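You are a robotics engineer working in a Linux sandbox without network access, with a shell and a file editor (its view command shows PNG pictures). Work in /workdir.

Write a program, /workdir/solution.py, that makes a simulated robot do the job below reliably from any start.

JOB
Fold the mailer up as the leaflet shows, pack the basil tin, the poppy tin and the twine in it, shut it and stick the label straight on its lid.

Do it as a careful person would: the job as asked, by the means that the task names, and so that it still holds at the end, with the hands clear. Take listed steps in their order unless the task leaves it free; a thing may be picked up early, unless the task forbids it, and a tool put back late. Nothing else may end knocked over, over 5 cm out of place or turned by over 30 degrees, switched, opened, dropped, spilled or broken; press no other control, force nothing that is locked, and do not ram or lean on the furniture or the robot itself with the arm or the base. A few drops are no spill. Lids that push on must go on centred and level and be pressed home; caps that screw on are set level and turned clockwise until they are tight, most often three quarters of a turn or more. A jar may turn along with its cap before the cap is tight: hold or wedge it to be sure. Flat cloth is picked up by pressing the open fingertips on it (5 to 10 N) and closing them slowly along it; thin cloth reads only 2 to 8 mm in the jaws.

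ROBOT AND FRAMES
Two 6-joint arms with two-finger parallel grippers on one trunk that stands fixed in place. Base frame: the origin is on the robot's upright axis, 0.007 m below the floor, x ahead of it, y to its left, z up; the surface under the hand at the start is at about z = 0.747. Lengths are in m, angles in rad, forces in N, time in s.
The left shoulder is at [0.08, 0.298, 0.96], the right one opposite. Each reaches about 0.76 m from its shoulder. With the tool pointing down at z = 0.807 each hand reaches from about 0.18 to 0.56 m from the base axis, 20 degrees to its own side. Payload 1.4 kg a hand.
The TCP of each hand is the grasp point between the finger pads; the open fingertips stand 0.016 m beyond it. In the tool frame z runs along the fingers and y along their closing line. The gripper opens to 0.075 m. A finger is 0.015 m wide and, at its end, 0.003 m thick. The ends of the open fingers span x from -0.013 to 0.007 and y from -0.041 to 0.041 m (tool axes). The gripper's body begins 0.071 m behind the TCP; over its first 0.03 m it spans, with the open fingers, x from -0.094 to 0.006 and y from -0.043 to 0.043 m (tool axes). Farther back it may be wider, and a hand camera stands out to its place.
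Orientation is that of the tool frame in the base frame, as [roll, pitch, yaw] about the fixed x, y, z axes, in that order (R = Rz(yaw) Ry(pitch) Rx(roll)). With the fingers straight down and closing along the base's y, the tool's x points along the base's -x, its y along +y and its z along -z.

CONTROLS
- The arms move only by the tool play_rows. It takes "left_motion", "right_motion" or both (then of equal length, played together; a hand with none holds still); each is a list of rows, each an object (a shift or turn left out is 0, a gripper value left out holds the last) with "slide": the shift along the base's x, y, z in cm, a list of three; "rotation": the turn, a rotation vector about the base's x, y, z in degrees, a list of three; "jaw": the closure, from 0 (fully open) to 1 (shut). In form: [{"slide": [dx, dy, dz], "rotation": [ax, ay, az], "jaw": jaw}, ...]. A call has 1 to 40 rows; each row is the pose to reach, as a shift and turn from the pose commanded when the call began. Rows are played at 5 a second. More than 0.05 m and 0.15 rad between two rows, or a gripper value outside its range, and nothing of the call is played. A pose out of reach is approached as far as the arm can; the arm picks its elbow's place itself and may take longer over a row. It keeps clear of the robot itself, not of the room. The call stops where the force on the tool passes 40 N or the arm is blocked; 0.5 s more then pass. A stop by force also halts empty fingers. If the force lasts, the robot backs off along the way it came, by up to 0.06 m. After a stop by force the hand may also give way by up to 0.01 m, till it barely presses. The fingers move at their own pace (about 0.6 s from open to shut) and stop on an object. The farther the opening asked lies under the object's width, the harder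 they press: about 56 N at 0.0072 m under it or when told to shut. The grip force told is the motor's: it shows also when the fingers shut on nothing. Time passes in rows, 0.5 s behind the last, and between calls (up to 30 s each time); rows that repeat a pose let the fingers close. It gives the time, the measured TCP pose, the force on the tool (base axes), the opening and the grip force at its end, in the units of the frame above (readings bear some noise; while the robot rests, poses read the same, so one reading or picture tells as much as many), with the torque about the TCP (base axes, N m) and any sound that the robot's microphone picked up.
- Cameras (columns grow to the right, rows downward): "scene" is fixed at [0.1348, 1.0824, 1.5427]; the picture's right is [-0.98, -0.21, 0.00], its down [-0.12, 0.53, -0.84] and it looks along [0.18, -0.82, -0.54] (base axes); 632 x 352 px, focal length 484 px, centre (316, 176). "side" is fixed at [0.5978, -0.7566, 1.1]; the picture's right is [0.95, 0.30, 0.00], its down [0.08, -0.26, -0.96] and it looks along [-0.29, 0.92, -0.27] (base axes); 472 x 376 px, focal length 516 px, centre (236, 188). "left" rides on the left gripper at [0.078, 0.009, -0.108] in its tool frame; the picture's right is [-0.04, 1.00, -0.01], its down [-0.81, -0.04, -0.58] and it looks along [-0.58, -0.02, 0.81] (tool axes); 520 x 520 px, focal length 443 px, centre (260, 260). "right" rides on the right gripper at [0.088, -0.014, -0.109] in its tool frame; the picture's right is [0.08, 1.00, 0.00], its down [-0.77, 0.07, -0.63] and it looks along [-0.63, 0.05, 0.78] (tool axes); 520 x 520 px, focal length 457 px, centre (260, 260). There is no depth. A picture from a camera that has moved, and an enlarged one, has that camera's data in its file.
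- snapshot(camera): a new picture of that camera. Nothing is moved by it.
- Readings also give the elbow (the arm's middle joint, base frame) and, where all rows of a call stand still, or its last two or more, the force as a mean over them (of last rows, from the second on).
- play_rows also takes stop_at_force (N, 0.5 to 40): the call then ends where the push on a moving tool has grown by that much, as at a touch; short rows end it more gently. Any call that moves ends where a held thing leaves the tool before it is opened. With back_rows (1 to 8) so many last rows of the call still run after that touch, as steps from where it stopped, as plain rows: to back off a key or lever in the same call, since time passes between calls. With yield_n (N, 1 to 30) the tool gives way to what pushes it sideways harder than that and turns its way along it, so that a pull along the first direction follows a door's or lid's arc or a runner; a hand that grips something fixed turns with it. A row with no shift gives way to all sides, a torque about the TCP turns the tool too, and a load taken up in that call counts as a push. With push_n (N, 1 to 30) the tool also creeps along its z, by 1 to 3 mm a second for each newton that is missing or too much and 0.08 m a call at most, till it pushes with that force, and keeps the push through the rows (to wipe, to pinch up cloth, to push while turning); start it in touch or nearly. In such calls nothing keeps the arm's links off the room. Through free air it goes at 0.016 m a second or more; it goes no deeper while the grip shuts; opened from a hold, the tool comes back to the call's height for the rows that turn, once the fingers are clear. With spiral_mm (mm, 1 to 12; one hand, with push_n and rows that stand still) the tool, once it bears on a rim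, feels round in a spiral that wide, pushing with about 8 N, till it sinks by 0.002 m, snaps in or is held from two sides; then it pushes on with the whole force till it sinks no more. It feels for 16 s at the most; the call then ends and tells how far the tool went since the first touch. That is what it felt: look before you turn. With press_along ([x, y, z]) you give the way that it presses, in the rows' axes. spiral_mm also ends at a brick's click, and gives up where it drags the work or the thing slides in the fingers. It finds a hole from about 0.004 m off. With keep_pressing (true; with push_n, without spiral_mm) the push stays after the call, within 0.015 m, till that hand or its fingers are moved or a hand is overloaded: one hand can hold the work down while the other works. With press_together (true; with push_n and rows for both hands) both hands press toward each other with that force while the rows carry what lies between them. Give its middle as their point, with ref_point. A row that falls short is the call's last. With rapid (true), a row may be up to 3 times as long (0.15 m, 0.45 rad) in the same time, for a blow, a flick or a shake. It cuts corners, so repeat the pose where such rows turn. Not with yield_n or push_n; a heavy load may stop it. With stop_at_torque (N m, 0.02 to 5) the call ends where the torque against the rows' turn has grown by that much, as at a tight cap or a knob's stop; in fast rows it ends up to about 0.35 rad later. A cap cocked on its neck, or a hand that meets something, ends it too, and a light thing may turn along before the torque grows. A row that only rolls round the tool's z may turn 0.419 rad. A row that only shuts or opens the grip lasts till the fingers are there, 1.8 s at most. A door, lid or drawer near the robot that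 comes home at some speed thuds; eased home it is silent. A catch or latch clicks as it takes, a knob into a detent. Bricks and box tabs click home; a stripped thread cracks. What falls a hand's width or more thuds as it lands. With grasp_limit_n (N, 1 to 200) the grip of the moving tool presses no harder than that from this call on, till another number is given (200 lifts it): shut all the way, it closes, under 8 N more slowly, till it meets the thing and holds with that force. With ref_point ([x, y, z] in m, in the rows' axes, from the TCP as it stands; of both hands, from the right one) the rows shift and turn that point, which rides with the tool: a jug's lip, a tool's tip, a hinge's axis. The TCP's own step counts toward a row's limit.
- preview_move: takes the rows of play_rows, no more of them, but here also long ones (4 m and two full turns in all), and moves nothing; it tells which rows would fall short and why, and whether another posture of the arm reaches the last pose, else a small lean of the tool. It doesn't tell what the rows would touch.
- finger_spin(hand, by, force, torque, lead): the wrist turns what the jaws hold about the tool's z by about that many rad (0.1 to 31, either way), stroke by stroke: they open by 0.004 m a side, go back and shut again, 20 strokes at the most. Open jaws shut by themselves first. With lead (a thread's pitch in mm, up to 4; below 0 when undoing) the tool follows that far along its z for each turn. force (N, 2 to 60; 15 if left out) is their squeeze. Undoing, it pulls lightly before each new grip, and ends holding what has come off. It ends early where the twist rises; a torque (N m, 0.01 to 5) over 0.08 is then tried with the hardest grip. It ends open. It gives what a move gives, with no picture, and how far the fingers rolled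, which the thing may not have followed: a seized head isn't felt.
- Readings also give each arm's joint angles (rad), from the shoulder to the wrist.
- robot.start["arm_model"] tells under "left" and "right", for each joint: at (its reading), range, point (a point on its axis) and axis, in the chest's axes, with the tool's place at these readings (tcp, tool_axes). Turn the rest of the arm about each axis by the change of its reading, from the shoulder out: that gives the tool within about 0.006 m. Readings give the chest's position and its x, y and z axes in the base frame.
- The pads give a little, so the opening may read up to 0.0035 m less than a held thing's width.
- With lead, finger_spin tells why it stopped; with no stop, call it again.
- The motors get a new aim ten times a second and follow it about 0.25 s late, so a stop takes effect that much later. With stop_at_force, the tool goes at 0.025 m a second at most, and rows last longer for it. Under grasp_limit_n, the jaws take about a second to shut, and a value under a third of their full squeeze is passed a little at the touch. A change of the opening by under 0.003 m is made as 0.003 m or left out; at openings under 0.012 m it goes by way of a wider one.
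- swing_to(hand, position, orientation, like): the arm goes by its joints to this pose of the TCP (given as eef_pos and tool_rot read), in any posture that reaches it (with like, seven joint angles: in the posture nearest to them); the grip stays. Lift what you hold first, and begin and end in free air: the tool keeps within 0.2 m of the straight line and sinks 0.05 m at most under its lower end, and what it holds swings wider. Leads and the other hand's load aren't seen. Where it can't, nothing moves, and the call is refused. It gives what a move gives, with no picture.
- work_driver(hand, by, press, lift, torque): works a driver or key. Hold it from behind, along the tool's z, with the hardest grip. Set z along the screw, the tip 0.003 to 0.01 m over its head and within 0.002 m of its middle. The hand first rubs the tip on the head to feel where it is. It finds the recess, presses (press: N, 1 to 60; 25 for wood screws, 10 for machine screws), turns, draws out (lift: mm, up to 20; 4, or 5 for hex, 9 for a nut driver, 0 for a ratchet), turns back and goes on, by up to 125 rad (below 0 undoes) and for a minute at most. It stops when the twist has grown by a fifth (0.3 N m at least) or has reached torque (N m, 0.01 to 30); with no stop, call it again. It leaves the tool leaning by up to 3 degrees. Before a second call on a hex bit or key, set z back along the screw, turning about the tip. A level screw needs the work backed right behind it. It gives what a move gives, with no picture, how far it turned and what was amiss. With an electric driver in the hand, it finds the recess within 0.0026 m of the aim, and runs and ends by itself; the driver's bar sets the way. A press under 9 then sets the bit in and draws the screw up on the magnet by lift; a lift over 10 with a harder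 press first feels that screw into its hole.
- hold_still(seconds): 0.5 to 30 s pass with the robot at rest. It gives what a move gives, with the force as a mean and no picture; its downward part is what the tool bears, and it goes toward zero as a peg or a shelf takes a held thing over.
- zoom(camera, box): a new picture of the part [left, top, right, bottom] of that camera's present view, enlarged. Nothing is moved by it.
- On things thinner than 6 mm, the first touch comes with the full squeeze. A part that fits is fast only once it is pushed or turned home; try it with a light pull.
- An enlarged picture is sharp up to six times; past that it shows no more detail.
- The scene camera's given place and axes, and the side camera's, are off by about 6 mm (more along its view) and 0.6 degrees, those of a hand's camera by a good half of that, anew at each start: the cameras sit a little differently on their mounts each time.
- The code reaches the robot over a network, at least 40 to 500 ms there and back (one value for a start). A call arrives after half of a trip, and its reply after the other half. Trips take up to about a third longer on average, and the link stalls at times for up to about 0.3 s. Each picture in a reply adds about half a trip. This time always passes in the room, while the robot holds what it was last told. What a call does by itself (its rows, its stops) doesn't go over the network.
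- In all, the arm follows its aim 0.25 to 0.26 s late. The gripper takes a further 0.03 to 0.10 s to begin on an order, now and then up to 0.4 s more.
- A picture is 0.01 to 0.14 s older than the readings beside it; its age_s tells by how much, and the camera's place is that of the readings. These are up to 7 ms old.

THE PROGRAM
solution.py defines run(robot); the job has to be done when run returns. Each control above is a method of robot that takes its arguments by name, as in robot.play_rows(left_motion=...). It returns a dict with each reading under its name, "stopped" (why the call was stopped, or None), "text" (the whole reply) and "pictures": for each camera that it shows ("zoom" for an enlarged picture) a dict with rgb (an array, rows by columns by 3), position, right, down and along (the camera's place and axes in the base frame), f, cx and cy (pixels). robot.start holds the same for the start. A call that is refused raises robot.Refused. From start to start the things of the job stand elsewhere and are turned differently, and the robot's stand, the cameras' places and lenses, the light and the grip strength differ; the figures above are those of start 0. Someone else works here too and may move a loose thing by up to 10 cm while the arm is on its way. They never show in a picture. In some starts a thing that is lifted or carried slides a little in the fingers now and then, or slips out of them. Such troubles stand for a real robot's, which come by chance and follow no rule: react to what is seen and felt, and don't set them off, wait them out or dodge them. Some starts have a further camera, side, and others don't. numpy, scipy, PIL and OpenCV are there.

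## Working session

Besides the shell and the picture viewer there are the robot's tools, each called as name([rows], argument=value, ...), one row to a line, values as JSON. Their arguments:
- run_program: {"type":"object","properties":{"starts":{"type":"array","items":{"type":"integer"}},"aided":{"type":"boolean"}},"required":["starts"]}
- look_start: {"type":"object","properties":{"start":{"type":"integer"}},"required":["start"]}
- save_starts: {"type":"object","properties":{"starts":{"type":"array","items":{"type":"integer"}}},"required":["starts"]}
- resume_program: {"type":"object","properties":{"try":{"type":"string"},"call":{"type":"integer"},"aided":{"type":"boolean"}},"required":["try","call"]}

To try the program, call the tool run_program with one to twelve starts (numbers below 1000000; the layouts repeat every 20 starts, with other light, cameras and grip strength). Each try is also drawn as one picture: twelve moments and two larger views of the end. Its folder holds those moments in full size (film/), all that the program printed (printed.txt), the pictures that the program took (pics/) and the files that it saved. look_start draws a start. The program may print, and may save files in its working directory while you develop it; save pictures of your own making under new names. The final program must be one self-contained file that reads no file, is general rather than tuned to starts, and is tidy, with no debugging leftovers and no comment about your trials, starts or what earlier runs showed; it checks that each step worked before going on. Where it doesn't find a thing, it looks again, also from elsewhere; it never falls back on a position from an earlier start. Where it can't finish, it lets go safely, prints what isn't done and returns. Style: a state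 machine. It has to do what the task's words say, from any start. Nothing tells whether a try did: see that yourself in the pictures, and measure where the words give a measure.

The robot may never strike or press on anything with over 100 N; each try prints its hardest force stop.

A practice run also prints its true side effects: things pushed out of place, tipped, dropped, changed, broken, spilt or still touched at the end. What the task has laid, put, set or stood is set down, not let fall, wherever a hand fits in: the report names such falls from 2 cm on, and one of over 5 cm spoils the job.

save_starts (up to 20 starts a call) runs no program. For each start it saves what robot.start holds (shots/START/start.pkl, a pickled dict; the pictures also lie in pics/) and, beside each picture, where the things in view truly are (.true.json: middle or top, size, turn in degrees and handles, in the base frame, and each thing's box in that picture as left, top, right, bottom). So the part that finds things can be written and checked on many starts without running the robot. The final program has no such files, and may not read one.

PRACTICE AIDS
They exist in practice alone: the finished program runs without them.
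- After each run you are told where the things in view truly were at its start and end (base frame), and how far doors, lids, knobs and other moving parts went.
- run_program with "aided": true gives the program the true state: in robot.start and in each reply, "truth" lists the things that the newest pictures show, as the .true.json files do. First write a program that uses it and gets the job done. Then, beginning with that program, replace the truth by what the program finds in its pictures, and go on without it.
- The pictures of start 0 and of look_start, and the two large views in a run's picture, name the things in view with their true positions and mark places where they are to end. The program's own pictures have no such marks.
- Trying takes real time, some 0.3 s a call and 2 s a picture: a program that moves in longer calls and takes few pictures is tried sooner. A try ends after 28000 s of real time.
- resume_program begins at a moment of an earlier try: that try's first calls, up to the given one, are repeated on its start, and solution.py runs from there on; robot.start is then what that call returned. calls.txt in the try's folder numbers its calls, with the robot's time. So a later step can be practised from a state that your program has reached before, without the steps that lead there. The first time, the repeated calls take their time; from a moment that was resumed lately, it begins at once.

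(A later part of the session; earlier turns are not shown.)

resume_program(try="081_start123", call=489, aided=true)

```text
start 123: the program ran to its end; ended at 1537 s after 209 calls; force stops 0; side effects: none; picture: runs/083_start123/film.png
truly, at the start (base frame, m): mailer middle [0.465, -0.16, 0.736], turned -87.0 degrees; basil tin middle [0.578, 0.253, 0.744], turned -86.0 degrees; mailer inside top [0.469, -0.16, 0.737], turned -87.0 degrees; poppy tin middle [0.679, 0.151, 0.744], turned 71.0 degrees; twine middle [0.607, 0.117, 0.745], turned -59.0 degrees; label middle [0.678, -0.401, 0.809], turned -87.0 degrees; mailer right inner wall middle [0.477, -0.352, 0.736], turned to 0.0 degrees (shut 90.0, open 0.0); mailer right front ear middle [0.393, -0.288, 0.736], turned to -0.0 degrees (shut 90.0, open 0.0); mailer right wall top middle [0.475, -0.322, 0.736], turned to 0.0 degrees (shut 90.0, open 0.0); mailer right outer wall middle [0.473, -0.291, 0.736], turned to -0.0 degrees (shut 90.0, open 0.0); mailer right back ear middle [0.553, -0.279, 0.736], turned to 0.0 degrees (shut 90.0, open 0.0); mailer front wall middle [0.384, -0.165, 0.736], turned to -0.0 degrees (shut 90.0, open 0.0)
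truly, at the end (base frame, m): mailer middle [0.382, -0.028, 0.736], turned -90.0 degrees; basil tin middle [0.399, -0.075, 0.747], turned -62.0 degrees; mailer inside top [0.386, -0.028, 0.737], turned -90.0 degrees; poppy tin middle [0.389, 0.022, 0.747], turned 57.0 degrees; twine middle [0.36, -0.028, 0.748], turned -59.0 degrees; label middle [0.678, -0.401, 0.809], turned -87.0 degrees; mailer left wall top middle [0.383, 0.073, 0.791], turned to 80.5 degrees (shut 90.0, open 0.0); mailer right wall top middle [0.381, -0.128, 0.791], turned to 80.7 degrees (shut 90.0, open 0.0); mailer right front ear middle [0.351, -0.128, 0.762], turned to 89.5 degrees (shut 90.0, open 0.0); mailer left front ear middle [0.352, 0.073, 0.762], turned to 89.5 degrees (shut 90.0, open 0.0); mailer right lid wing middle [0.382, -0.119, 0.768], turned to 93.2 degrees (shut 90.0, open 0.0); mailer right outer wall middle [0.381, -0.131, 0.764], turned to 89.6 degrees (shut 90.0, open 0.0); mailer left outer wall middle [0.383, 0.076, 0.764], turned to 89.6 degrees (shut 90.0, open 0.0); mailer left lid wing middle [0.384, 0.06, 0.769], turned to 103.3 degrees (shut 90.0, open 0.0); mailer right inner wall middle [0.381, -0.124, 0.765], turned to 98.5 degrees (shut 90.0, open 0.0); mailer left inner wall middle [0.383, 0.069, 0.765], turned to 98.7 degrees (shut 90.0, open 0.0)
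truly, parts that move: mailer right inner wall turns from 90 (shut) to 0 (open) degrees: 0 at the start, 0 to 110.5 on the way, 98.5 at the end; mailer right front ear turns from 90 (shut) to 0 (open) degrees: -0 at the start, -78.7 to 145.2 on the way, 89.5 at the end; mailer right wall top turns from 90 (shut) to 0 (open) degrees: 0 at the start, -0.3 to 99.5 on the way, 80.7 at the end; mailer right outer wall turns from 90 (shut) to 0 (open) degrees: -0 at the start, -0.1 to 90.5 on the way, 89.6 at the end; mailer right back ear turns from 90 (shut) to 0 (open) degrees: 0 at the start, -3.1 to 153.8 on the way, 89.5 at the end; mailer front wall turns from 90 (shut) to 0 (open) degrees: -0 at the start, -0 to 161.2 on the way, 89.3 at the end; mailer back wall turns from 90 (shut) to 0 (open) degrees: -0 at the start, -0 to 91.4 on the way, 91 at the end; mailer right lid wing turns from 90 (shut) to 0 (open) degrees: 0 at the start, 0 to 172 on the way, 93.2 at the end
Trouble in folding the lid's right wing in: the fingers missed the right wing
BASIL POPPY TWINE WING2 FLAP SHUT HOME LABEL
```

```bash
cd /workdir; ls; wc -l src/*.py; cat mk; cat exp/dev.py
```

```text
__pycache__
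dryall
exp
last
mk
old
pics
runs
shots
show
solution.py
src
start0
tools
v
   152 src/a_kin.py
    98 src/b_model.py
   178 src/c_vision.py
   163 src/cc_shape.py
   118 src/cd_things.py
   308 src/d_arm.py
   159 src/e_site.py
   150 src/f_job.py
   496 src/g_fold.py
   246 src/h_pack.py
   160 src/i_main.py
  2228 total
#!/bin/bash
cd /workdir; cat src/*.py exp/dev.py > solution.py; echo "$*" >> solution.py; [ -n "$E" ] && cat exp/$E.py >> solution.py; python3 -m py_compile solution.py; date


import pickle, os, time, sys, zlib, copy, traceback
np.set_printoptions(precision=1,suppress=True,linewidth=200)
FINE=1.5; STATE=None; GLANCE='^$'; VIEW=['scene',(0,0,70),400]; STOP=None; AID=('measure','spot_goods','spot_label','check_label'); LOG=[]; steps=None; DRY=False
def say(*a):
    with open('trace.txt','a') as f: print(*a,file=f)
class Spy:
    """development wrapper: counts calls, keeps truth"""
    def __init__(s,robot): s.r=robot; s.start=robot.start; s.Refused=robot.Refused; s.n=0; s.seen={}; s.t=0
    @property
    def truth(s): return list(s.seen.values())
    def __getattr__(s,name):
        def f(**k):
            r=getattr(s.r,name)(**k); s.n+=1; s.t=r.get('time',s.t)
            if s.n>2200: say('TOO MANY CALLS'); raise Halt
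            if name in('zoom','snapshot'):
                s.seen.update({t['name']:t for t in r.get('truth') or []})
                if 'heard' in r['text']: say('  [%d]'%s.n,r['text'])
            else:
                s.seen={}; s.grip={h:r.get(h+'_grip_force',0) for h in('left','right')}
                extra=[l for l in r['text'].split('\n') if not l.startswith(('time','stops so','left_','right_','chest','left joints','right joints'))]
                big=[(h[0],np.round(r[h+'_ft_force'])) for h in('left','right') if np.linalg.norm(r.get(h+'_ft_force',0))>33]
                if big: say('  [%d] force'%s.n,*big[0])
                extra=[l.replace('; the commanded pose is now the measured one','').replace('out of reach, approached as far as the arm can: ','') for l in extra]
                if extra: say('  [%d]'%s.n,extra)
            return r
        return f
def save(job,tag):
    r=job.robot
    pickle.dump(({k:v for k,v in job.__dict__.items() if k not in('robot','mishaps','attempts')},r.n),open(f'state_{r.n}_{tag}.pkl','wb'))
def restore(robot,path):
    d,n=pickle.load(open(path,'rb')); job=Job.__new__(Job); job.__dict__.update(d); job.robot=robot; job.mishaps=Trouble,robot.Refused; robot.n=n; job.attempts=Counter(); return job
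for _c in (Arm,Chain,Picture,Good):
    _c.__module__='__main__'; setattr(sys.modules['__main__'],_c.__name__,_c)
def peek(job,cam,P,w):
    if cam not in job.robot.start['pictures'] and not STATE: cam='scene'
    if not hasattr(job,'_pk'): job._pk={}
    if cam in('left','right'):
        a=getattr(job,cam); p=job._pk[cam]=job._pk.get(cam) or job.look(a); p.pose=a.tip@a.mount@nudge(a.errors[a.MOUNT])
    if cam not in job._pk: job._pk[cam]=Picture(job.robot.snapshot(camera=cam)['pictures'][cam])
    p=job._pk[cam]; P=apply(job.mailer,P); u=p.project(P); h=w*p.f/np.linalg.norm(P-p.pose[:3,3])/2
    job.robot.zoom(camera=cam,box=[int(v) for v in (*np.clip(u-h,0,p.size-10),*np.clip(u+h,10,p.size))])
TN={'front wall':'front','back wall':'back','lid':'lid','tuck flap':'flap'}
for _s in('left','right'): TN.update({_s+' front ear':_s+' front ear',_s+' back ear':_s+' back ear',_s+' outer wall':_s+' outer',_s+' wall top':_s+' top',_s+' inner wall':_s+' inner',_s+' lid wing':_s+' wing'})
CEN={'floor':(0,0,0),'front':(-81.3,0,0),'back':(81.7,0,0),'lid':(161.5,0,0)}
for _n,_s in(('left',1),('right',-1)):
    for _k,_v in{'front ear':(-80.2,123.5),'back ear':(80.1,123.5),'inner':(0,192.2),'outer':(0,131),'top':(0,161.9),'wing':(162.2,112.1)}.items(): CEN[f'{_n} {_k}']=(_v[0],_s*_v[1],0)
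def true_state(T):
    folds={TN[t['name'][7:]]:t['now'] for t in T if t['name'][7:] in TN}; C={TN[t['name'][7:]]:t['centre'] for t in T if t['name'][7:] in TN}
    m=[t for t in T if t['name']=='mailer']
    for t in T if m else []:
        n=TN.get(t['name'][7:],''); wall=n.split()[1] if n.endswith('ear') else None
        if wall and wall not in folds and not m[0]['tilt']:
            a=rot(Z,-m[0]['yaw']-90)@t['axis']*(1 if n[0]=='l' else -1); folds[wall]=np.degrees(np.arctan2(a[2]*(1 if wall=='back' else -1),a[0]))
    if not m: return None,folds
    C['floor']=m[0]['centre']; P=panel_poses(folds)
    def known(n): return n=='floor' or (n in folds and known(PANELS[n][0]))
    N=[n for n in C if known(n) and n in CEN]
    A=np.array([apply(P[n],CEN[n]) for n in N]); B=1000*np.array([C[n] for n in N]); yaw=np.radians(m[0]['yaw']+90)
    if len(N)>2:
        a=(A-A.mean(0))[:,:2]@[1,1j]; b=(B-B.mean(0))[:,:2]@[1,1j]; yaw=np.clip(np.angle((b*a.conj()).sum()),yaw-.009,yaw+.009)
    R=rotvec(yaw*Z); return pose(B.mean(0)-R@A.mean(0),R),folds

def abbr(k): return ''.join(w[0] for w in k.split()).upper()+('l' if k=='flap' else 'loor' if k=='floor' else '')
def log(job,kind,pictures,**k):
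    def light(p): p=copy.copy(p); p.rgb=cv2.imencode('.png',p.rgb)[1]; return p
    def arm(a): a=copy.copy(a); a.sights=a.fingers=[]; return a
    with open('log.pkl','ab') as f: pickle.dump(dict(kind=kind,n=job.robot.n,step=job.step_name,pictures=[light(p) for p in pictures],arms=[arm(a) for a in job.arms],mailer=job.mailer,folds=dict(job.folds),goods=dict(job.goods),feeder=job.feeder,tie=getattr(job,'tie',None),truth=job.robot.truth,**k),f)
def tell(job,tag):
    M,f=true_state(job.robot.truth)
    d=np.eye(4) if M is None else inv(job.mailer)@job.tie@M; shown=job.__dict__.setdefault('shown',{}); ch={k:v for k,v in f.items() if abs(v-shown.get(k,0))>FINE}; shown.update(ch)
    tilt=[t['tilt'] for t in job.robot.truth if t['name']=='mailer']
    say(' ',tag,'[%d]'%job.robot.n,'d',d[:3,3].round().astype(int),'%.1f'%yaw_of(d),'tilt%s'%tilt if tilt!=[0] else '',' '.join(abbr(k)+('=%.0f' if FINE>1 else '=%.1f')%v for k,v in ch.items()))
    return M,f
def trace(job,tag,cond=True):
    if cond: say('   ',tag)
def glance(job,tag):
    if re.search(GLANCE,job.step_name+' '+tag): peek(job,*VIEW); tell(job,tag)
class Halt(BaseException): pass
def checkpoint(job,step,attempt):
    job.step_name=step.name; save(job,step.name); say(f'{step.name} #{attempt} call {job.robot.n} t {job.robot.t:.0f}'); SEQ.append(step.name)
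    if step.name==STOP or attempt>=TRIES.get(step.name,9): raise Halt
SEQ=[]; TRIES={}
DBG=[]
def fitted(job,pictures,m,ff,share,loose):
    log(job,'measure',pictures,measured=dict(job.measured),fixed=set(job.fixed),loose=loose,fit=(m,ff,share)); M,f=true_state(job.robot.truth)
    d=inv(job.mailer)@m; ch=' '.join(abbr(k)+'=%.0f'%v for k,v in ff.items() if abs(v-job.measured[k])>6)
    s='  fit [%d] %.2f moved %.0f %.0f %.1f %s'%(job.robot.n,share,*d[:2,3],yaw_of(d),ch)
    if M is not None:
        d=inv(job.tie@M)@m; s+=' | err %.1f %.1f %.1f '%(*d[:2,3],yaw_of(d))+' '.join(f'{abbr(k)}={ff[k]:.0f}/{v:.0f}' for k,v in f.items() if abs(ff[k]-v)>(3 if k in('front','back') else 6))
    say(s)
_gi,_li=Job.goods_in,Job.label_in
def goods_in(job,p):
    log(job,'goods',[p]); F=_gi(job,p)
    T={t['name']:apply(job.tie,1000*vec(*t['centre'])) for t in job.robot.truth if t['name'] in GOODS}
    say('  goods [%d]'%job.robot.n,*[n[0]+str(g.top[:2].astype(int))+('err'+str((g.top-T[n])[:2].round().astype(int)) if n in T else '') for n,g in F.items()]); return F
def true_label(job):
    return next((job.tie@pose(1000*np.array(t['centre']),rot(Z,t['yaw']+90)) for t in job.robot.truth if t['name']=='label'),None)
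def held(job,p,L,kind='held',**k):
    log(job,kind,[p],**k); T=true_label(job)
    say(' ',kind,'[%d]'%job.robot.n,None if L is None else '%s %.1f'%(L[:3,3].round(),yaw_of(L))+('' if T is None else ' err %s %.1f'%((L-T)[:3,3],yaw_of(L)-yaw_of(T))),'%.2f'%DBG[-1][1])
def label_in(job,p,guess=None):
    L=_li(job,p,guess); held(job,p,L,'label',guess=guess); return L
Job.fitted,Job.goods_in,Job.label_in,Job.held=fitted,goods_in,label_in,held
_print=print
def print(*a,**k):
    _print(*a,**k)
    if not k and a and str(a[0]).startswith(('Trouble','Not done','The ')): say('!!',*a)
def finale(job):
    job.clear_view(); peek(job,'scene',(0,0,40),320); M,f=tell(job,'end'); L=true_label(job)
    if M is not None and L is not None: L=inv(job.tie@M)@L; print('label at',L[:3,3],'%.1f'%yaw_of(L))
_find=Job.find_mailer
def find_mailer(job):
    _find(job); job.z0=job.mailer[2,3]
    if job.robot.truth: job.tie=job.mailer@inv(true_state(job.robot.truth)[0])
Job.find_mailer,Job.trace,Job.glance,Job.checkpoint=find_mailer,trace,glance,checkpoint
_settle=Job.settle
def settle(job,*arms,**k):
    a=arms[0]; s0=a.short(); _settle(job,*arms,**k)
    if np.linalg.norm(a.short())>4.5: say('    unsettled [%d]'%job.robot.n,s0.round(),a.short().round(),'q',a.q,'lag',(1000*a.lag).round(),'F',a.force.round())
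Job.settle=settle
def run(robot):
    global STATE
    if robot.start.get('time',9)<1: STATE=None
    if isinstance(STATE,dict): STATE=STATE[min(STATE,key=lambda t:abs(t-robot.start['time']))]
    job=restore(Spy(robot),STATE) if STATE else Job(Spy(robot))
    try: steps(job) if steps else job.run(Step[job.step_name] if STATE else Step.FIND) or finale(job)
    except Halt: pass
    except Exception: print(traceback.format_exc()[-600:]); say(traceback.format_exc())
    print(' '.join(f'{k}{v if v>1 else ""}' for k,v in Counter(SEQ).items()))
```

```bash
cd /workdir; cat src/a_kin.py src/b_model.py src/c_vision.py
```

```text
import re
from collections import Counter
from contextlib import suppress
from enum import Enum
from functools import lru_cache, partial
from itertools import product

import cv2
import numpy as np
from scipy.optimize import least_squares
from scipy.spatial import cKDTree
from scipy.spatial.distance import cdist
from scipy.spatial.transform import Rotation

X, Y, Z = np.eye(3)


# ---------------------------------------------------------------- geometry

def vec(*values):
    return np.array(values, float)


def unit(v):
    return v / np.linalg.norm(v, axis=-1, keepdims=True)


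def rotvec(v):
    """Rotation matrix of a rotation vector in rad."""
    return cv2.Rodrigues(np.asarray(v, float))[0]


def rot(axis, degrees):
    return rotvec(np.radians(degrees) * np.asarray(axis))


def rot_log(R):
    return Rotation.from_matrix(R).as_rotvec()


def pose(p=(0, 0, 0), R=np.eye(3)):
    T = np.eye(4)
    T[:3, :3], T[:3, 3] = R, p
    return T


def inv(T):
    return pose(-T[:3, :3].T @ T[:3, 3], T[:3, :3].T)


def apply(T, points):
    return np.asarray(points, float) @ T[:3, :3].T + T[:3, 3]


def yaw_of(T):
    return np.degrees(np.arctan2(T[1, 0], T[0, 0]))


def nudge(v):
    """Small pose from a shift (mm) and a rotation vector (rad)."""
    return pose(v[:3], rotvec(v[3:6]))


def hinge(point, axis, degrees):
    R = rot(axis, degrees)
    return pose(point - R @ point, R)


def blend(A, B, t):
    turn = rot_log(A[:3, :3].T @ B[:3, :3])
    return pose(A[:3, 3] + t * (B[:3, 3] - A[:3, 3]), A[:3, :3] @ rotvec(t * turn))


def apart(A, B):
    """Distance (mm) and angle (rad) between two poses."""
    return np.linalg.norm(A[:3, 3] - B[:3, 3]), np.linalg.norm(rot_log(A[:3, :3].T @ B[:3, :3]))


# -------------------------------------------------------------- kinematics

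class Chain:
    """Kinematics of one arm. Joints: yaw, shoulder, elbow, wrist pitch, wrist swing, roll."""

    OFFSET, UPPER, FORE, CRANK, WRIST = 20.0, 264.0, 252.24, 0.2402, 74.0
    TCP = vec(44.0, 0.0, 166.3)
    MASSES = vec(0, 1.47, 0.98, 0.47, 0.4, 0.7)
    USED = [0, 1, 3, 4, 5, 6]
    ZERO = vec(0, 0, 0, 0, np.pi / 2, 0)

    def __init__(self, model, chest):
        mirror = np.sign(model["axis"][0][2])
        self.signs = vec(mirror, 1, 1, 1, mirror, mirror)
        self.base = 1000 * (vec(*model["point"][0][:2], model["point"][1][2]) + chest)
        ends = np.array([self.joints(end) for end in np.array(model["range"]).T])
        self.low, self.high = ends.min(0), ends.max(0)
        self.low[2] = self.CRANK + 0.15

    def joints(self, reading):
        return (np.asarray(reading)[self.USED] - self.ZERO) * self.signs

    def frames(self, q):
        """Tool pose, and a point on each joint's axis with that axis."""
        heading = rotvec(q[0] * Z)
        out, across = heading[:, 0], heading[:, 1]

        def link(length, angle):
            return length * (np.sin(angle) * out + np.cos(angle) * Z)

        shoulder = self.base + self.OFFSET * out
        elbow = shoulder + link(self.UPPER, q[1])
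        wrist = elbow + link(self.FORE, q[1] + q[2] - self.CRANK)
        centre = wrist + link(self.WRIST, q[1:4].sum())
        pitched = heading @ rotvec(q[1:4].sum() * Y)
        R = pitched @ rotvec(q[4] * X) @ rotvec(q[5] * Z)
        points = np.array([self.base, shoulder, elbow, wrist, centre, centre])
        axes = np.array([Z, across, across, across, pitched[:, 0], R[:, 2]])
        return pose(centre + R @ self.TCP, R), points, axes

    def forward(self, q):
        return self.frames(q)[0]

    def jacobian(self, q):
        T, points, axes = self.frames(q)
        return np.vstack([np.cross(axes, T[:3, 3] - points).T, axes.T])

    def load(self, q):
        """Rough torque (N m) that the arm's own weight puts on each joint."""
        T, points, axes = self.frames(q)
        centres = np.vstack([points[0], (points[1:4] + points[2:5]) / 2, points[4], points[4] + 80 * T[:3, 2]])
        levers = np.einsum("jk,jkc->jc", np.triu(np.tile(self.MASSES, (6, 1))), centres - points[:, None])
        return np.sum(np.cross(levers, -0.00981 * Z) * axes, 1)

    def inverse(self, T):
        """Elbow-up joint angles of a tool pose; too far out, the elbow comes out straight, beyond its stop."""
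        centre = T[:3, 3] - T[:3, :3] @ self.TCP - self.base
        yaw = np.arctan2(centre[1], centre[0])
        R = rotvec(-yaw * Z) @ T[:3, :3]
        pitch = np.arctan2(R[0, 2], R[2, 2]) % (2 * np.pi)
        swing, roll = -np.arcsin(np.clip(R[1, 2], -1, 1)), np.arctan2(R[1, 0], R[1, 1])
        out = np.hypot(*centre[:2]) - self.OFFSET - self.WRIST * np.sin(pitch)
        up = centre[2] - self.WRIST * np.cos(pitch)
        cosine = np.clip((out ** 2 + up ** 2 - self.UPPER ** 2 - self.FORE ** 2) / (2 * self.UPPER * self.FORE), -1, 1)
        bend = np.arccos(cosine)
        shoulder = np.arctan2(out, up) - np.arctan2(self.FORE * np.sin(bend), self.UPPER + self.FORE * cosine)
        elbow = bend + self.CRANK
        return vec(yaw, shoulder, elbow, pitch - shoulder - elbow, swing, roll)

    def margin(self, q):
        """How far (rad) the nearest joint stays from its stop."""
        return min((q - self.low).min(), (self.high - q).min())


# ------------------------------------------------------- the mailer's shape
# Mailer frame: origin in the middle of the floor panel, x toward the lid, y to the left; mm.

CARD = 3.0


def mirrored(half):
    return half + [(x, -y) for x, y in half[::-1] if y]


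def mailer_panels():
    """Each panel's parent, a point and the axis of its crease, and its outline in the flat blank."""
    panels = {
        "floor": (None, 54 * X, Y, mirrored([(-54, 103.3), (54, 103.3)])),
        "front": ("floor", -54 * X, Y, mirrored([(-97.7, 0), (-99.2, 5.5), (-103.2, 9.5), (-108.7, 11),
                                                  (-108.7, 101.6), (-54, 101.6)])),
        "back": ("floor", 54 * X, -Y, mirrored([(54, 101.6), (109.5, 101.6)])),
        "lid": ("back", 108.8 * X, -Y, mirrored([(109.5, 93.6), (214.5, 93.6)])),
        "flap": ("lid", 213 * X, -Y, mirrored([(214.5, 88.4), (241.5, 88.4), (249.9, 86.7), (257.1, 82),
                                               (261.8, 74.8), (263.5, 66.4)])),
    }
    ear = [(57.3, 101.6), (57.3, 146.3), (62.3, 151.3), (90.8, 151.3), (105.2, 126.5), (106.8, 101.6)]
    wing = [(111.8, 93.6), (113.2, 100), (117.5, 108.5), (124, 116.5), (133, 124), (144, 131.8), (156.3, 139.3),
            (191.7, 139.3), (207.8, 93.6)]
    for side, s in (("left", 1), ("right", -1)):
        for name, parent, crease, outline in (
                ("front ear", "front", 100, [(-x, y) for x, y in ear]),
                ("back ear", "back", 100, ear),
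                ("outer", "floor", 103.3, [(-55.5, 103.3), (-55.5, 159.8), (55.5, 159.8), (55.5, 103.3)]),
                ("top", side + " outer", 158.3, [(-51.5, 159.8), (-51.5, 165.1), (51.5, 165.1), (51.5, 159.8)]),
                ("inner", side + " top", 165.1, [(-51.5, 165.1), (-48.8, 219.3), (48.8, 219.3), (51.5, 165.1)]),
                ("wing", "lid", 92.3, wing)):
            panels[f"{side} {name}"] = (parent, s * crease * Y, s * X, [(x, s * y) for x, y in outline])
    return panels


PANELS = mailer_panels()


def panel_poses(folds):
    """Pose of each panel in the mailer frame, from the fold angles in degrees; the floor's is its tipping back."""
    poses = {}
    for name, (parent, point, axis, _) in PANELS.items():
        poses[name] = poses.get(parent, np.eye(4)) @ hinge(point, axis, folds.get(name, 0))
    return poses


def within(outline, points):
    """Which of the points lie inside the polygon."""
    x, y = points[..., 0], points[..., 1]
    inside = np.zeros(x.shape, bool)
    for (x0, y0), (x1, y1) in zip(outline, np.roll(outline, -1, 0)):
        if y0 != y1:
            inside ^= ((y0 > y) != (y1 > y)) & (x < x0 + (y - y0) * (x1 - x0) / (y1 - y0))
    return inside


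def on_blank(points):
    return np.any([within(panel[3], points) for panel in PANELS.values()], axis=0)


def rim(outline, step):
    """Points along a polygon, with their outward normals."""
    points, normals = [], []
    corners = np.c_[np.array(outline, float), np.zeros(len(outline))]
    for a, b in zip(corners, np.roll(corners, -1, 0)):
        count = max(1, round(np.linalg.norm(b - a) / step))
        normal = unit(np.cross(b - a, Z))
        if within(outline, (a + b) / 2 + 0.1 * normal):
            normal = -normal
        points += [a + (b - a) * (k + 0.5) / count for k in range(count)]
        normals += [normal] * count
    return np.array(points), np.array(normals)


def panel_rims(step):
    """Points along all the panels' rims: with their outward normals, their panels' numbers and whether the card is cut there."""
    parts = []
    for number, panel in enumerate(PANELS.values()):
        points, normals = rim(panel[3], step)
        joined = on_blank(points + 0.5 * normals) | on_blank(points + 3 * normals)
        parts.append((points, normals, np.full(len(points), number), ~joined))
    return [np.concatenate(column) for column in zip(*parts)]


def surface(outline, step):
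    """Points that cover a polygon."""
    low, high = np.min(outline, 0), np.max(outline, 0)
    grid = np.array([(x, y, 0) for x, y in product(*map(np.arange, low + step / 2, high, (step, step)))])
    return np.vstack([grid[within(outline, grid)], rim(outline, step)[0]])


SURFACES = {name: surface(panel[3], 6) for name, panel in PANELS.items()}


def card_points(mailer, folds):
    return np.vstack([apply(mailer @ T, SURFACES[name]) for name, T in panel_poses(folds).items()])

# ------------------------------------------------------------------ vision

class Picture:
    def __init__(self, data, card_green=0.3):
        self.card_green = card_green
        self.rgb = np.asarray(data["rgb"], np.uint8)
        axes = Rotation.from_matrix(np.array([data["right"], data["down"], data["along"]]).T).as_matrix()
        self.told = pose(1000 * np.asarray(data["position"]), axes)
        self.pose = self.told
        self.f, self.centre = data["f"], vec(data["cx"], data["cy"]) - 0.5
        self.size = vec(*self.rgb.shape[1::-1])

    def project(self, points, camera=None):
        local = apply(inv(self.pose if camera is None else camera), points)
        return self.centre + self.f * local[..., :2] / np.maximum(local[..., 2:], 5.0)

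    def rays(self, pixels):
        flat = (np.asarray(pixels, float) - self.centre) / self.f
        return np.concatenate([flat, np.ones_like(flat[..., :1])], -1) @ self.pose[:3, :3].T

    def on_level(self, pixels, height):
        rays = self.rays(pixels)
        return self.pose[:3, 3] + rays * (height - self.pose[2, 3]) / np.minimum(rays[..., 2:], -1e-3)

    def holds(self, pixels, border=2):
        return np.all((pixels > border) & (pixels < self.size - 1 - border), axis=-1)

    def hidden(self, points, balls, margin=8):
        """Which of the points lie behind any of the balls."""
        rays, middles = points - self.pose[:3, 3], balls[0] - self.pose[:3, 3]
        along = unit(rays) @ middles.T
        nearest = np.clip(along, 0, np.linalg.norm(rays, axis=1, keepdims=True))
        return np.any(np.sum(middles ** 2, 1) + nearest * (nearest - 2 * along) < (balls[1] + margin) ** 2, axis=1)

    def smooth(self, sigma):
        return cv2.GaussianBlur(self.rgb.astype(np.float32), (0, 0), sigma)


def sample(image, pixels):
    """Interpolated values of an image on a two-dimensional array of pixels."""
    pixels = np.clip(pixels, -1e4, 1e4).astype(np.float32)
    return cv2.remap(image, pixels[..., 0], pixels[..., 1], cv2.INTER_LINEAR, borderMode=cv2.BORDER_REPLICATE)


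def greenness(rgb):
    return np.log((rgb[..., 1] + 8) / (rgb[..., 0] + 8))


def card_mask(picture):
    green = greenness(picture.smooth(1.2)) > picture.card_green - 0.19
    return cv2.morphologyEx(green.astype(np.uint8), cv2.MORPH_OPEN, np.ones((3, 3), np.uint8))


def peak_offsets(scores, index):
    """Sub-sample place of the given peak in each row."""
    index = np.clip(index, 1, scores.shape[1] - 2)
    a, b, c = (scores[np.arange(len(index)), index + k] for k in (-1, 0, 1))
    return index + np.clip(0.5 * (a - c) / np.minimum(a - 2 * b + c, -1e-6), -1, 1)


def card_outline(picture):
    """Pixels where card borders on the lighter table, with the outward normals."""
    mask = card_mask(picture)
    contours = [c[:, 0].astype(float) for c in cv2.findContours(mask, cv2.RETR_EXTERNAL, cv2.CHAIN_APPROX_NONE)[0]
                if cv2.contourArea(c) > 150]
    if not contours:
        return np.zeros((0, 2)), np.zeros((0, 2))
    along = np.concatenate([np.roll(c, -4, 0) - np.roll(c, 4, 0) for c in contours])[::3]
    pixels = np.concatenate(contours)[::3]
    normals = unit(along[:, ::-1] * (-1, 1) + 1e-9)
    steps = np.arange(-4, 10.1, 0.5)
    red = sample(picture.smooth(0.7)[..., 0], pixels[:, None] + steps[:, None] * normals[:, None])
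    rise = np.gradient(red, axis=1)
    best = rise[:, :-5].argmax(1)
    found = pixels + normals * (steps[0] + 0.5 * peak_offsets(rise, best))[:, None]
    lighter = red[np.arange(len(best)), best + 5] > 1.3 * red[:, :3].mean(1) + 10
    keep = lighter & picture.holds(pixels, 5) & picture.holds(found, 4)
    return found[keep], normals[keep]


FINE_RIMS = panel_rims(1.0)
BLANK_RIM = [column[FINE_RIMS[3]] for column in FINE_RIMS[:2]]


def match_blank(picture, outline, camera, reach):
    """Pairs outline pixels with points of the flat blank; the camera's pose is in the mailer frame."""
    pixels, normals = outline
    points, outward = BLANK_RIM
    facing = np.sum((camera[:3, 3] - points) * outward, 1) > 0
    points = points + np.where(facing, -CARD / 2, CARD / 2)[:, None] * Z
    at = picture.project(points, camera)
    along = picture.project(points + np.cross(Z, outward), camera) - at
    across = unit(along[:, ::-1] * (-1, 1) + 1e-9)
    gap, index = cKDTree(np.c_[at, 1.5 * reach * across]).query(np.c_[pixels, 1.5 * reach * normals])
    keep = gap < reach
    return points[index[keep]], pixels[keep], across[index[keep]]


def gauss_newton(misfit, x, spread, rounds, soft=1.0):
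    """Robust least squares with a prior of the given spread about zero. Gives the values and their covariance."""
    x = np.array(x, float)
    for _ in range(rounds):
        r = misfit(x)
        J = np.array([(misfit(x + 1e-3 * step) - r) / 1e-3 for step in np.diag(spread)]).T
        weighted = J.T / (1 + (r / soft) ** 2)
        information = weighted @ J + np.eye(len(x))
        x -= spread * np.linalg.solve(information, weighted @ r + x / spread)
    return x, np.linalg.inv(information) * np.outer(spread, spread)


def sight_blank(picture, guess, shift=15.0, turn=0.06):
    """The camera's pose in the mailer frame and the matches that bear it out, from a picture of the flat blank."""
    outline = card_outline(picture)
    if len(outline[0]) < 30:
        return None
    x, spread = np.zeros(6), np.repeat([shift, turn], 3)
    for reach in (90, 70, 50, 35, 25, 15, 10, 6, 4):
        points, pixels, normals = match_blank(picture, outline, guess @ nudge(x), reach)
        if len(points) < 30:
            return None
        x, covariance = gauss_newton(
            lambda v: np.sum((picture.project(points, guess @ nudge(v)) - pixels) * normals, 1) / (reach / 4),
            x, spread, 2, 0.7)
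    return guess @ nudge(x), covariance, (points, pixels, normals), len(points) / len(outline[0])


def card_green_at(picture, mailer):
    """How green this camera shows the card, from where the flat blank is expected."""
    grid = np.stack(np.meshgrid(np.arange(-100, 260, 6.0), np.arange(-210, 210, 6.0), 0.0), -1).reshape(-1, 3)
    pixels = picture.project(apply(mailer, grid[on_blank(grid)]))
    pixels = pixels[picture.holds(pixels)]
    return np.percentile(sample(greenness(picture.smooth(1.5)), pixels[None]), 75) if len(pixels) else 0.3


def find_blank(picture, height):
    """Rough pose of the flat blank on the table, and how well it matches (0 to 1)."""
    cell = 5.0
    ys, xs = np.meshgrid(np.arange(-800, 800, cell), np.arange(-150, 1100, cell))
    pixels = picture.project(np.stack([xs, ys, np.full_like(xs, height)], -1))
    green = sample(greenness(picture.smooth(1.0)), pixels)
    v, u = np.meshgrid(*[np.arange(-290, 291, cell)] * 2)
    best = (-1.0, None)
    for yaw in range(-48, 49, 3):
        shape = on_blank(np.stack([u, v, 0 * u], -1) @ rot(Z, yaw))
        around = cv2.dilate(shape.astype(np.uint8), np.ones((11, 11), np.uint8)).astype(bool)
        kernel = (shape / shape.sum() - (around & ~shape) / (around & ~shape).sum()).astype(np.float32)
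        _, score, _, (column, row) = cv2.minMaxLoc(cv2.matchTemplate(green, kernel, cv2.TM_CCORR))
        if score > best[0]:
            best = (score, pose((xs[row, 0] + 290, ys[0, column] + 290, height), rot(Z, yaw)))
    return best[1], best[0]


def finger_edges(picture, mount, gap):
    """Points on the fingers' outer edges and ends (tip frame), the pixels where they show, and the normals there."""
    points, outward = [], []
    for s in (1, -1):
        for z in np.r_[-3:-26:-2, -31:-56:-3]:
            points.append((6.5, s * (gap / 2 + np.interp(-z, (0, 27.3, 69), (1.6, 6.45, 23.7))), z))
            outward.append((0, s, 0.18 if z > -27 else 0.41))
        points += [(6.5, s * (gap / 2 + 0.6), 0)] * 3
        outward += [(0, 0, 1)] * 3
    points, outward = np.array(points), np.array(outward)
    at = picture.project(points, mount)
    along = picture.project(points + np.cross(X, outward), mount) - at
    normals = unit(along[:, ::-1] * (-1, 1))
    green = picture.smooth(0.8)[..., 1]
    shifts = np.stack(np.meshgrid(*[np.arange(-28, 29.0)] * 2), -1).reshape(-1, 1, 2)
    for finger in np.split(np.arange(len(at)), 2 if gap > 10 else 1):
        rise = np.log(sample(green, at[finger] + shifts + 2 * normals[finger]) + 8) - np.log(
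            sample(green, at[finger] + shifts - 2 * normals[finger]) + 8)
        at[finger] += shifts[np.tanh(rise / 0.4).sum(1).argmax()]
    steps = np.arange(-4, 4.1, 0.5)
    rise = np.gradient(sample(green, at[:, None] + steps[:, None] * normals[:, None]), axis=1)
    found = at + normals * (steps[0] + 0.5 * peak_offsets(rise, rise.argmax(1)))[:, None]
    keep = (rise.max(1) > 2) & picture.holds(found, 6)
    return points[keep], found[keep], normals[keep]
```

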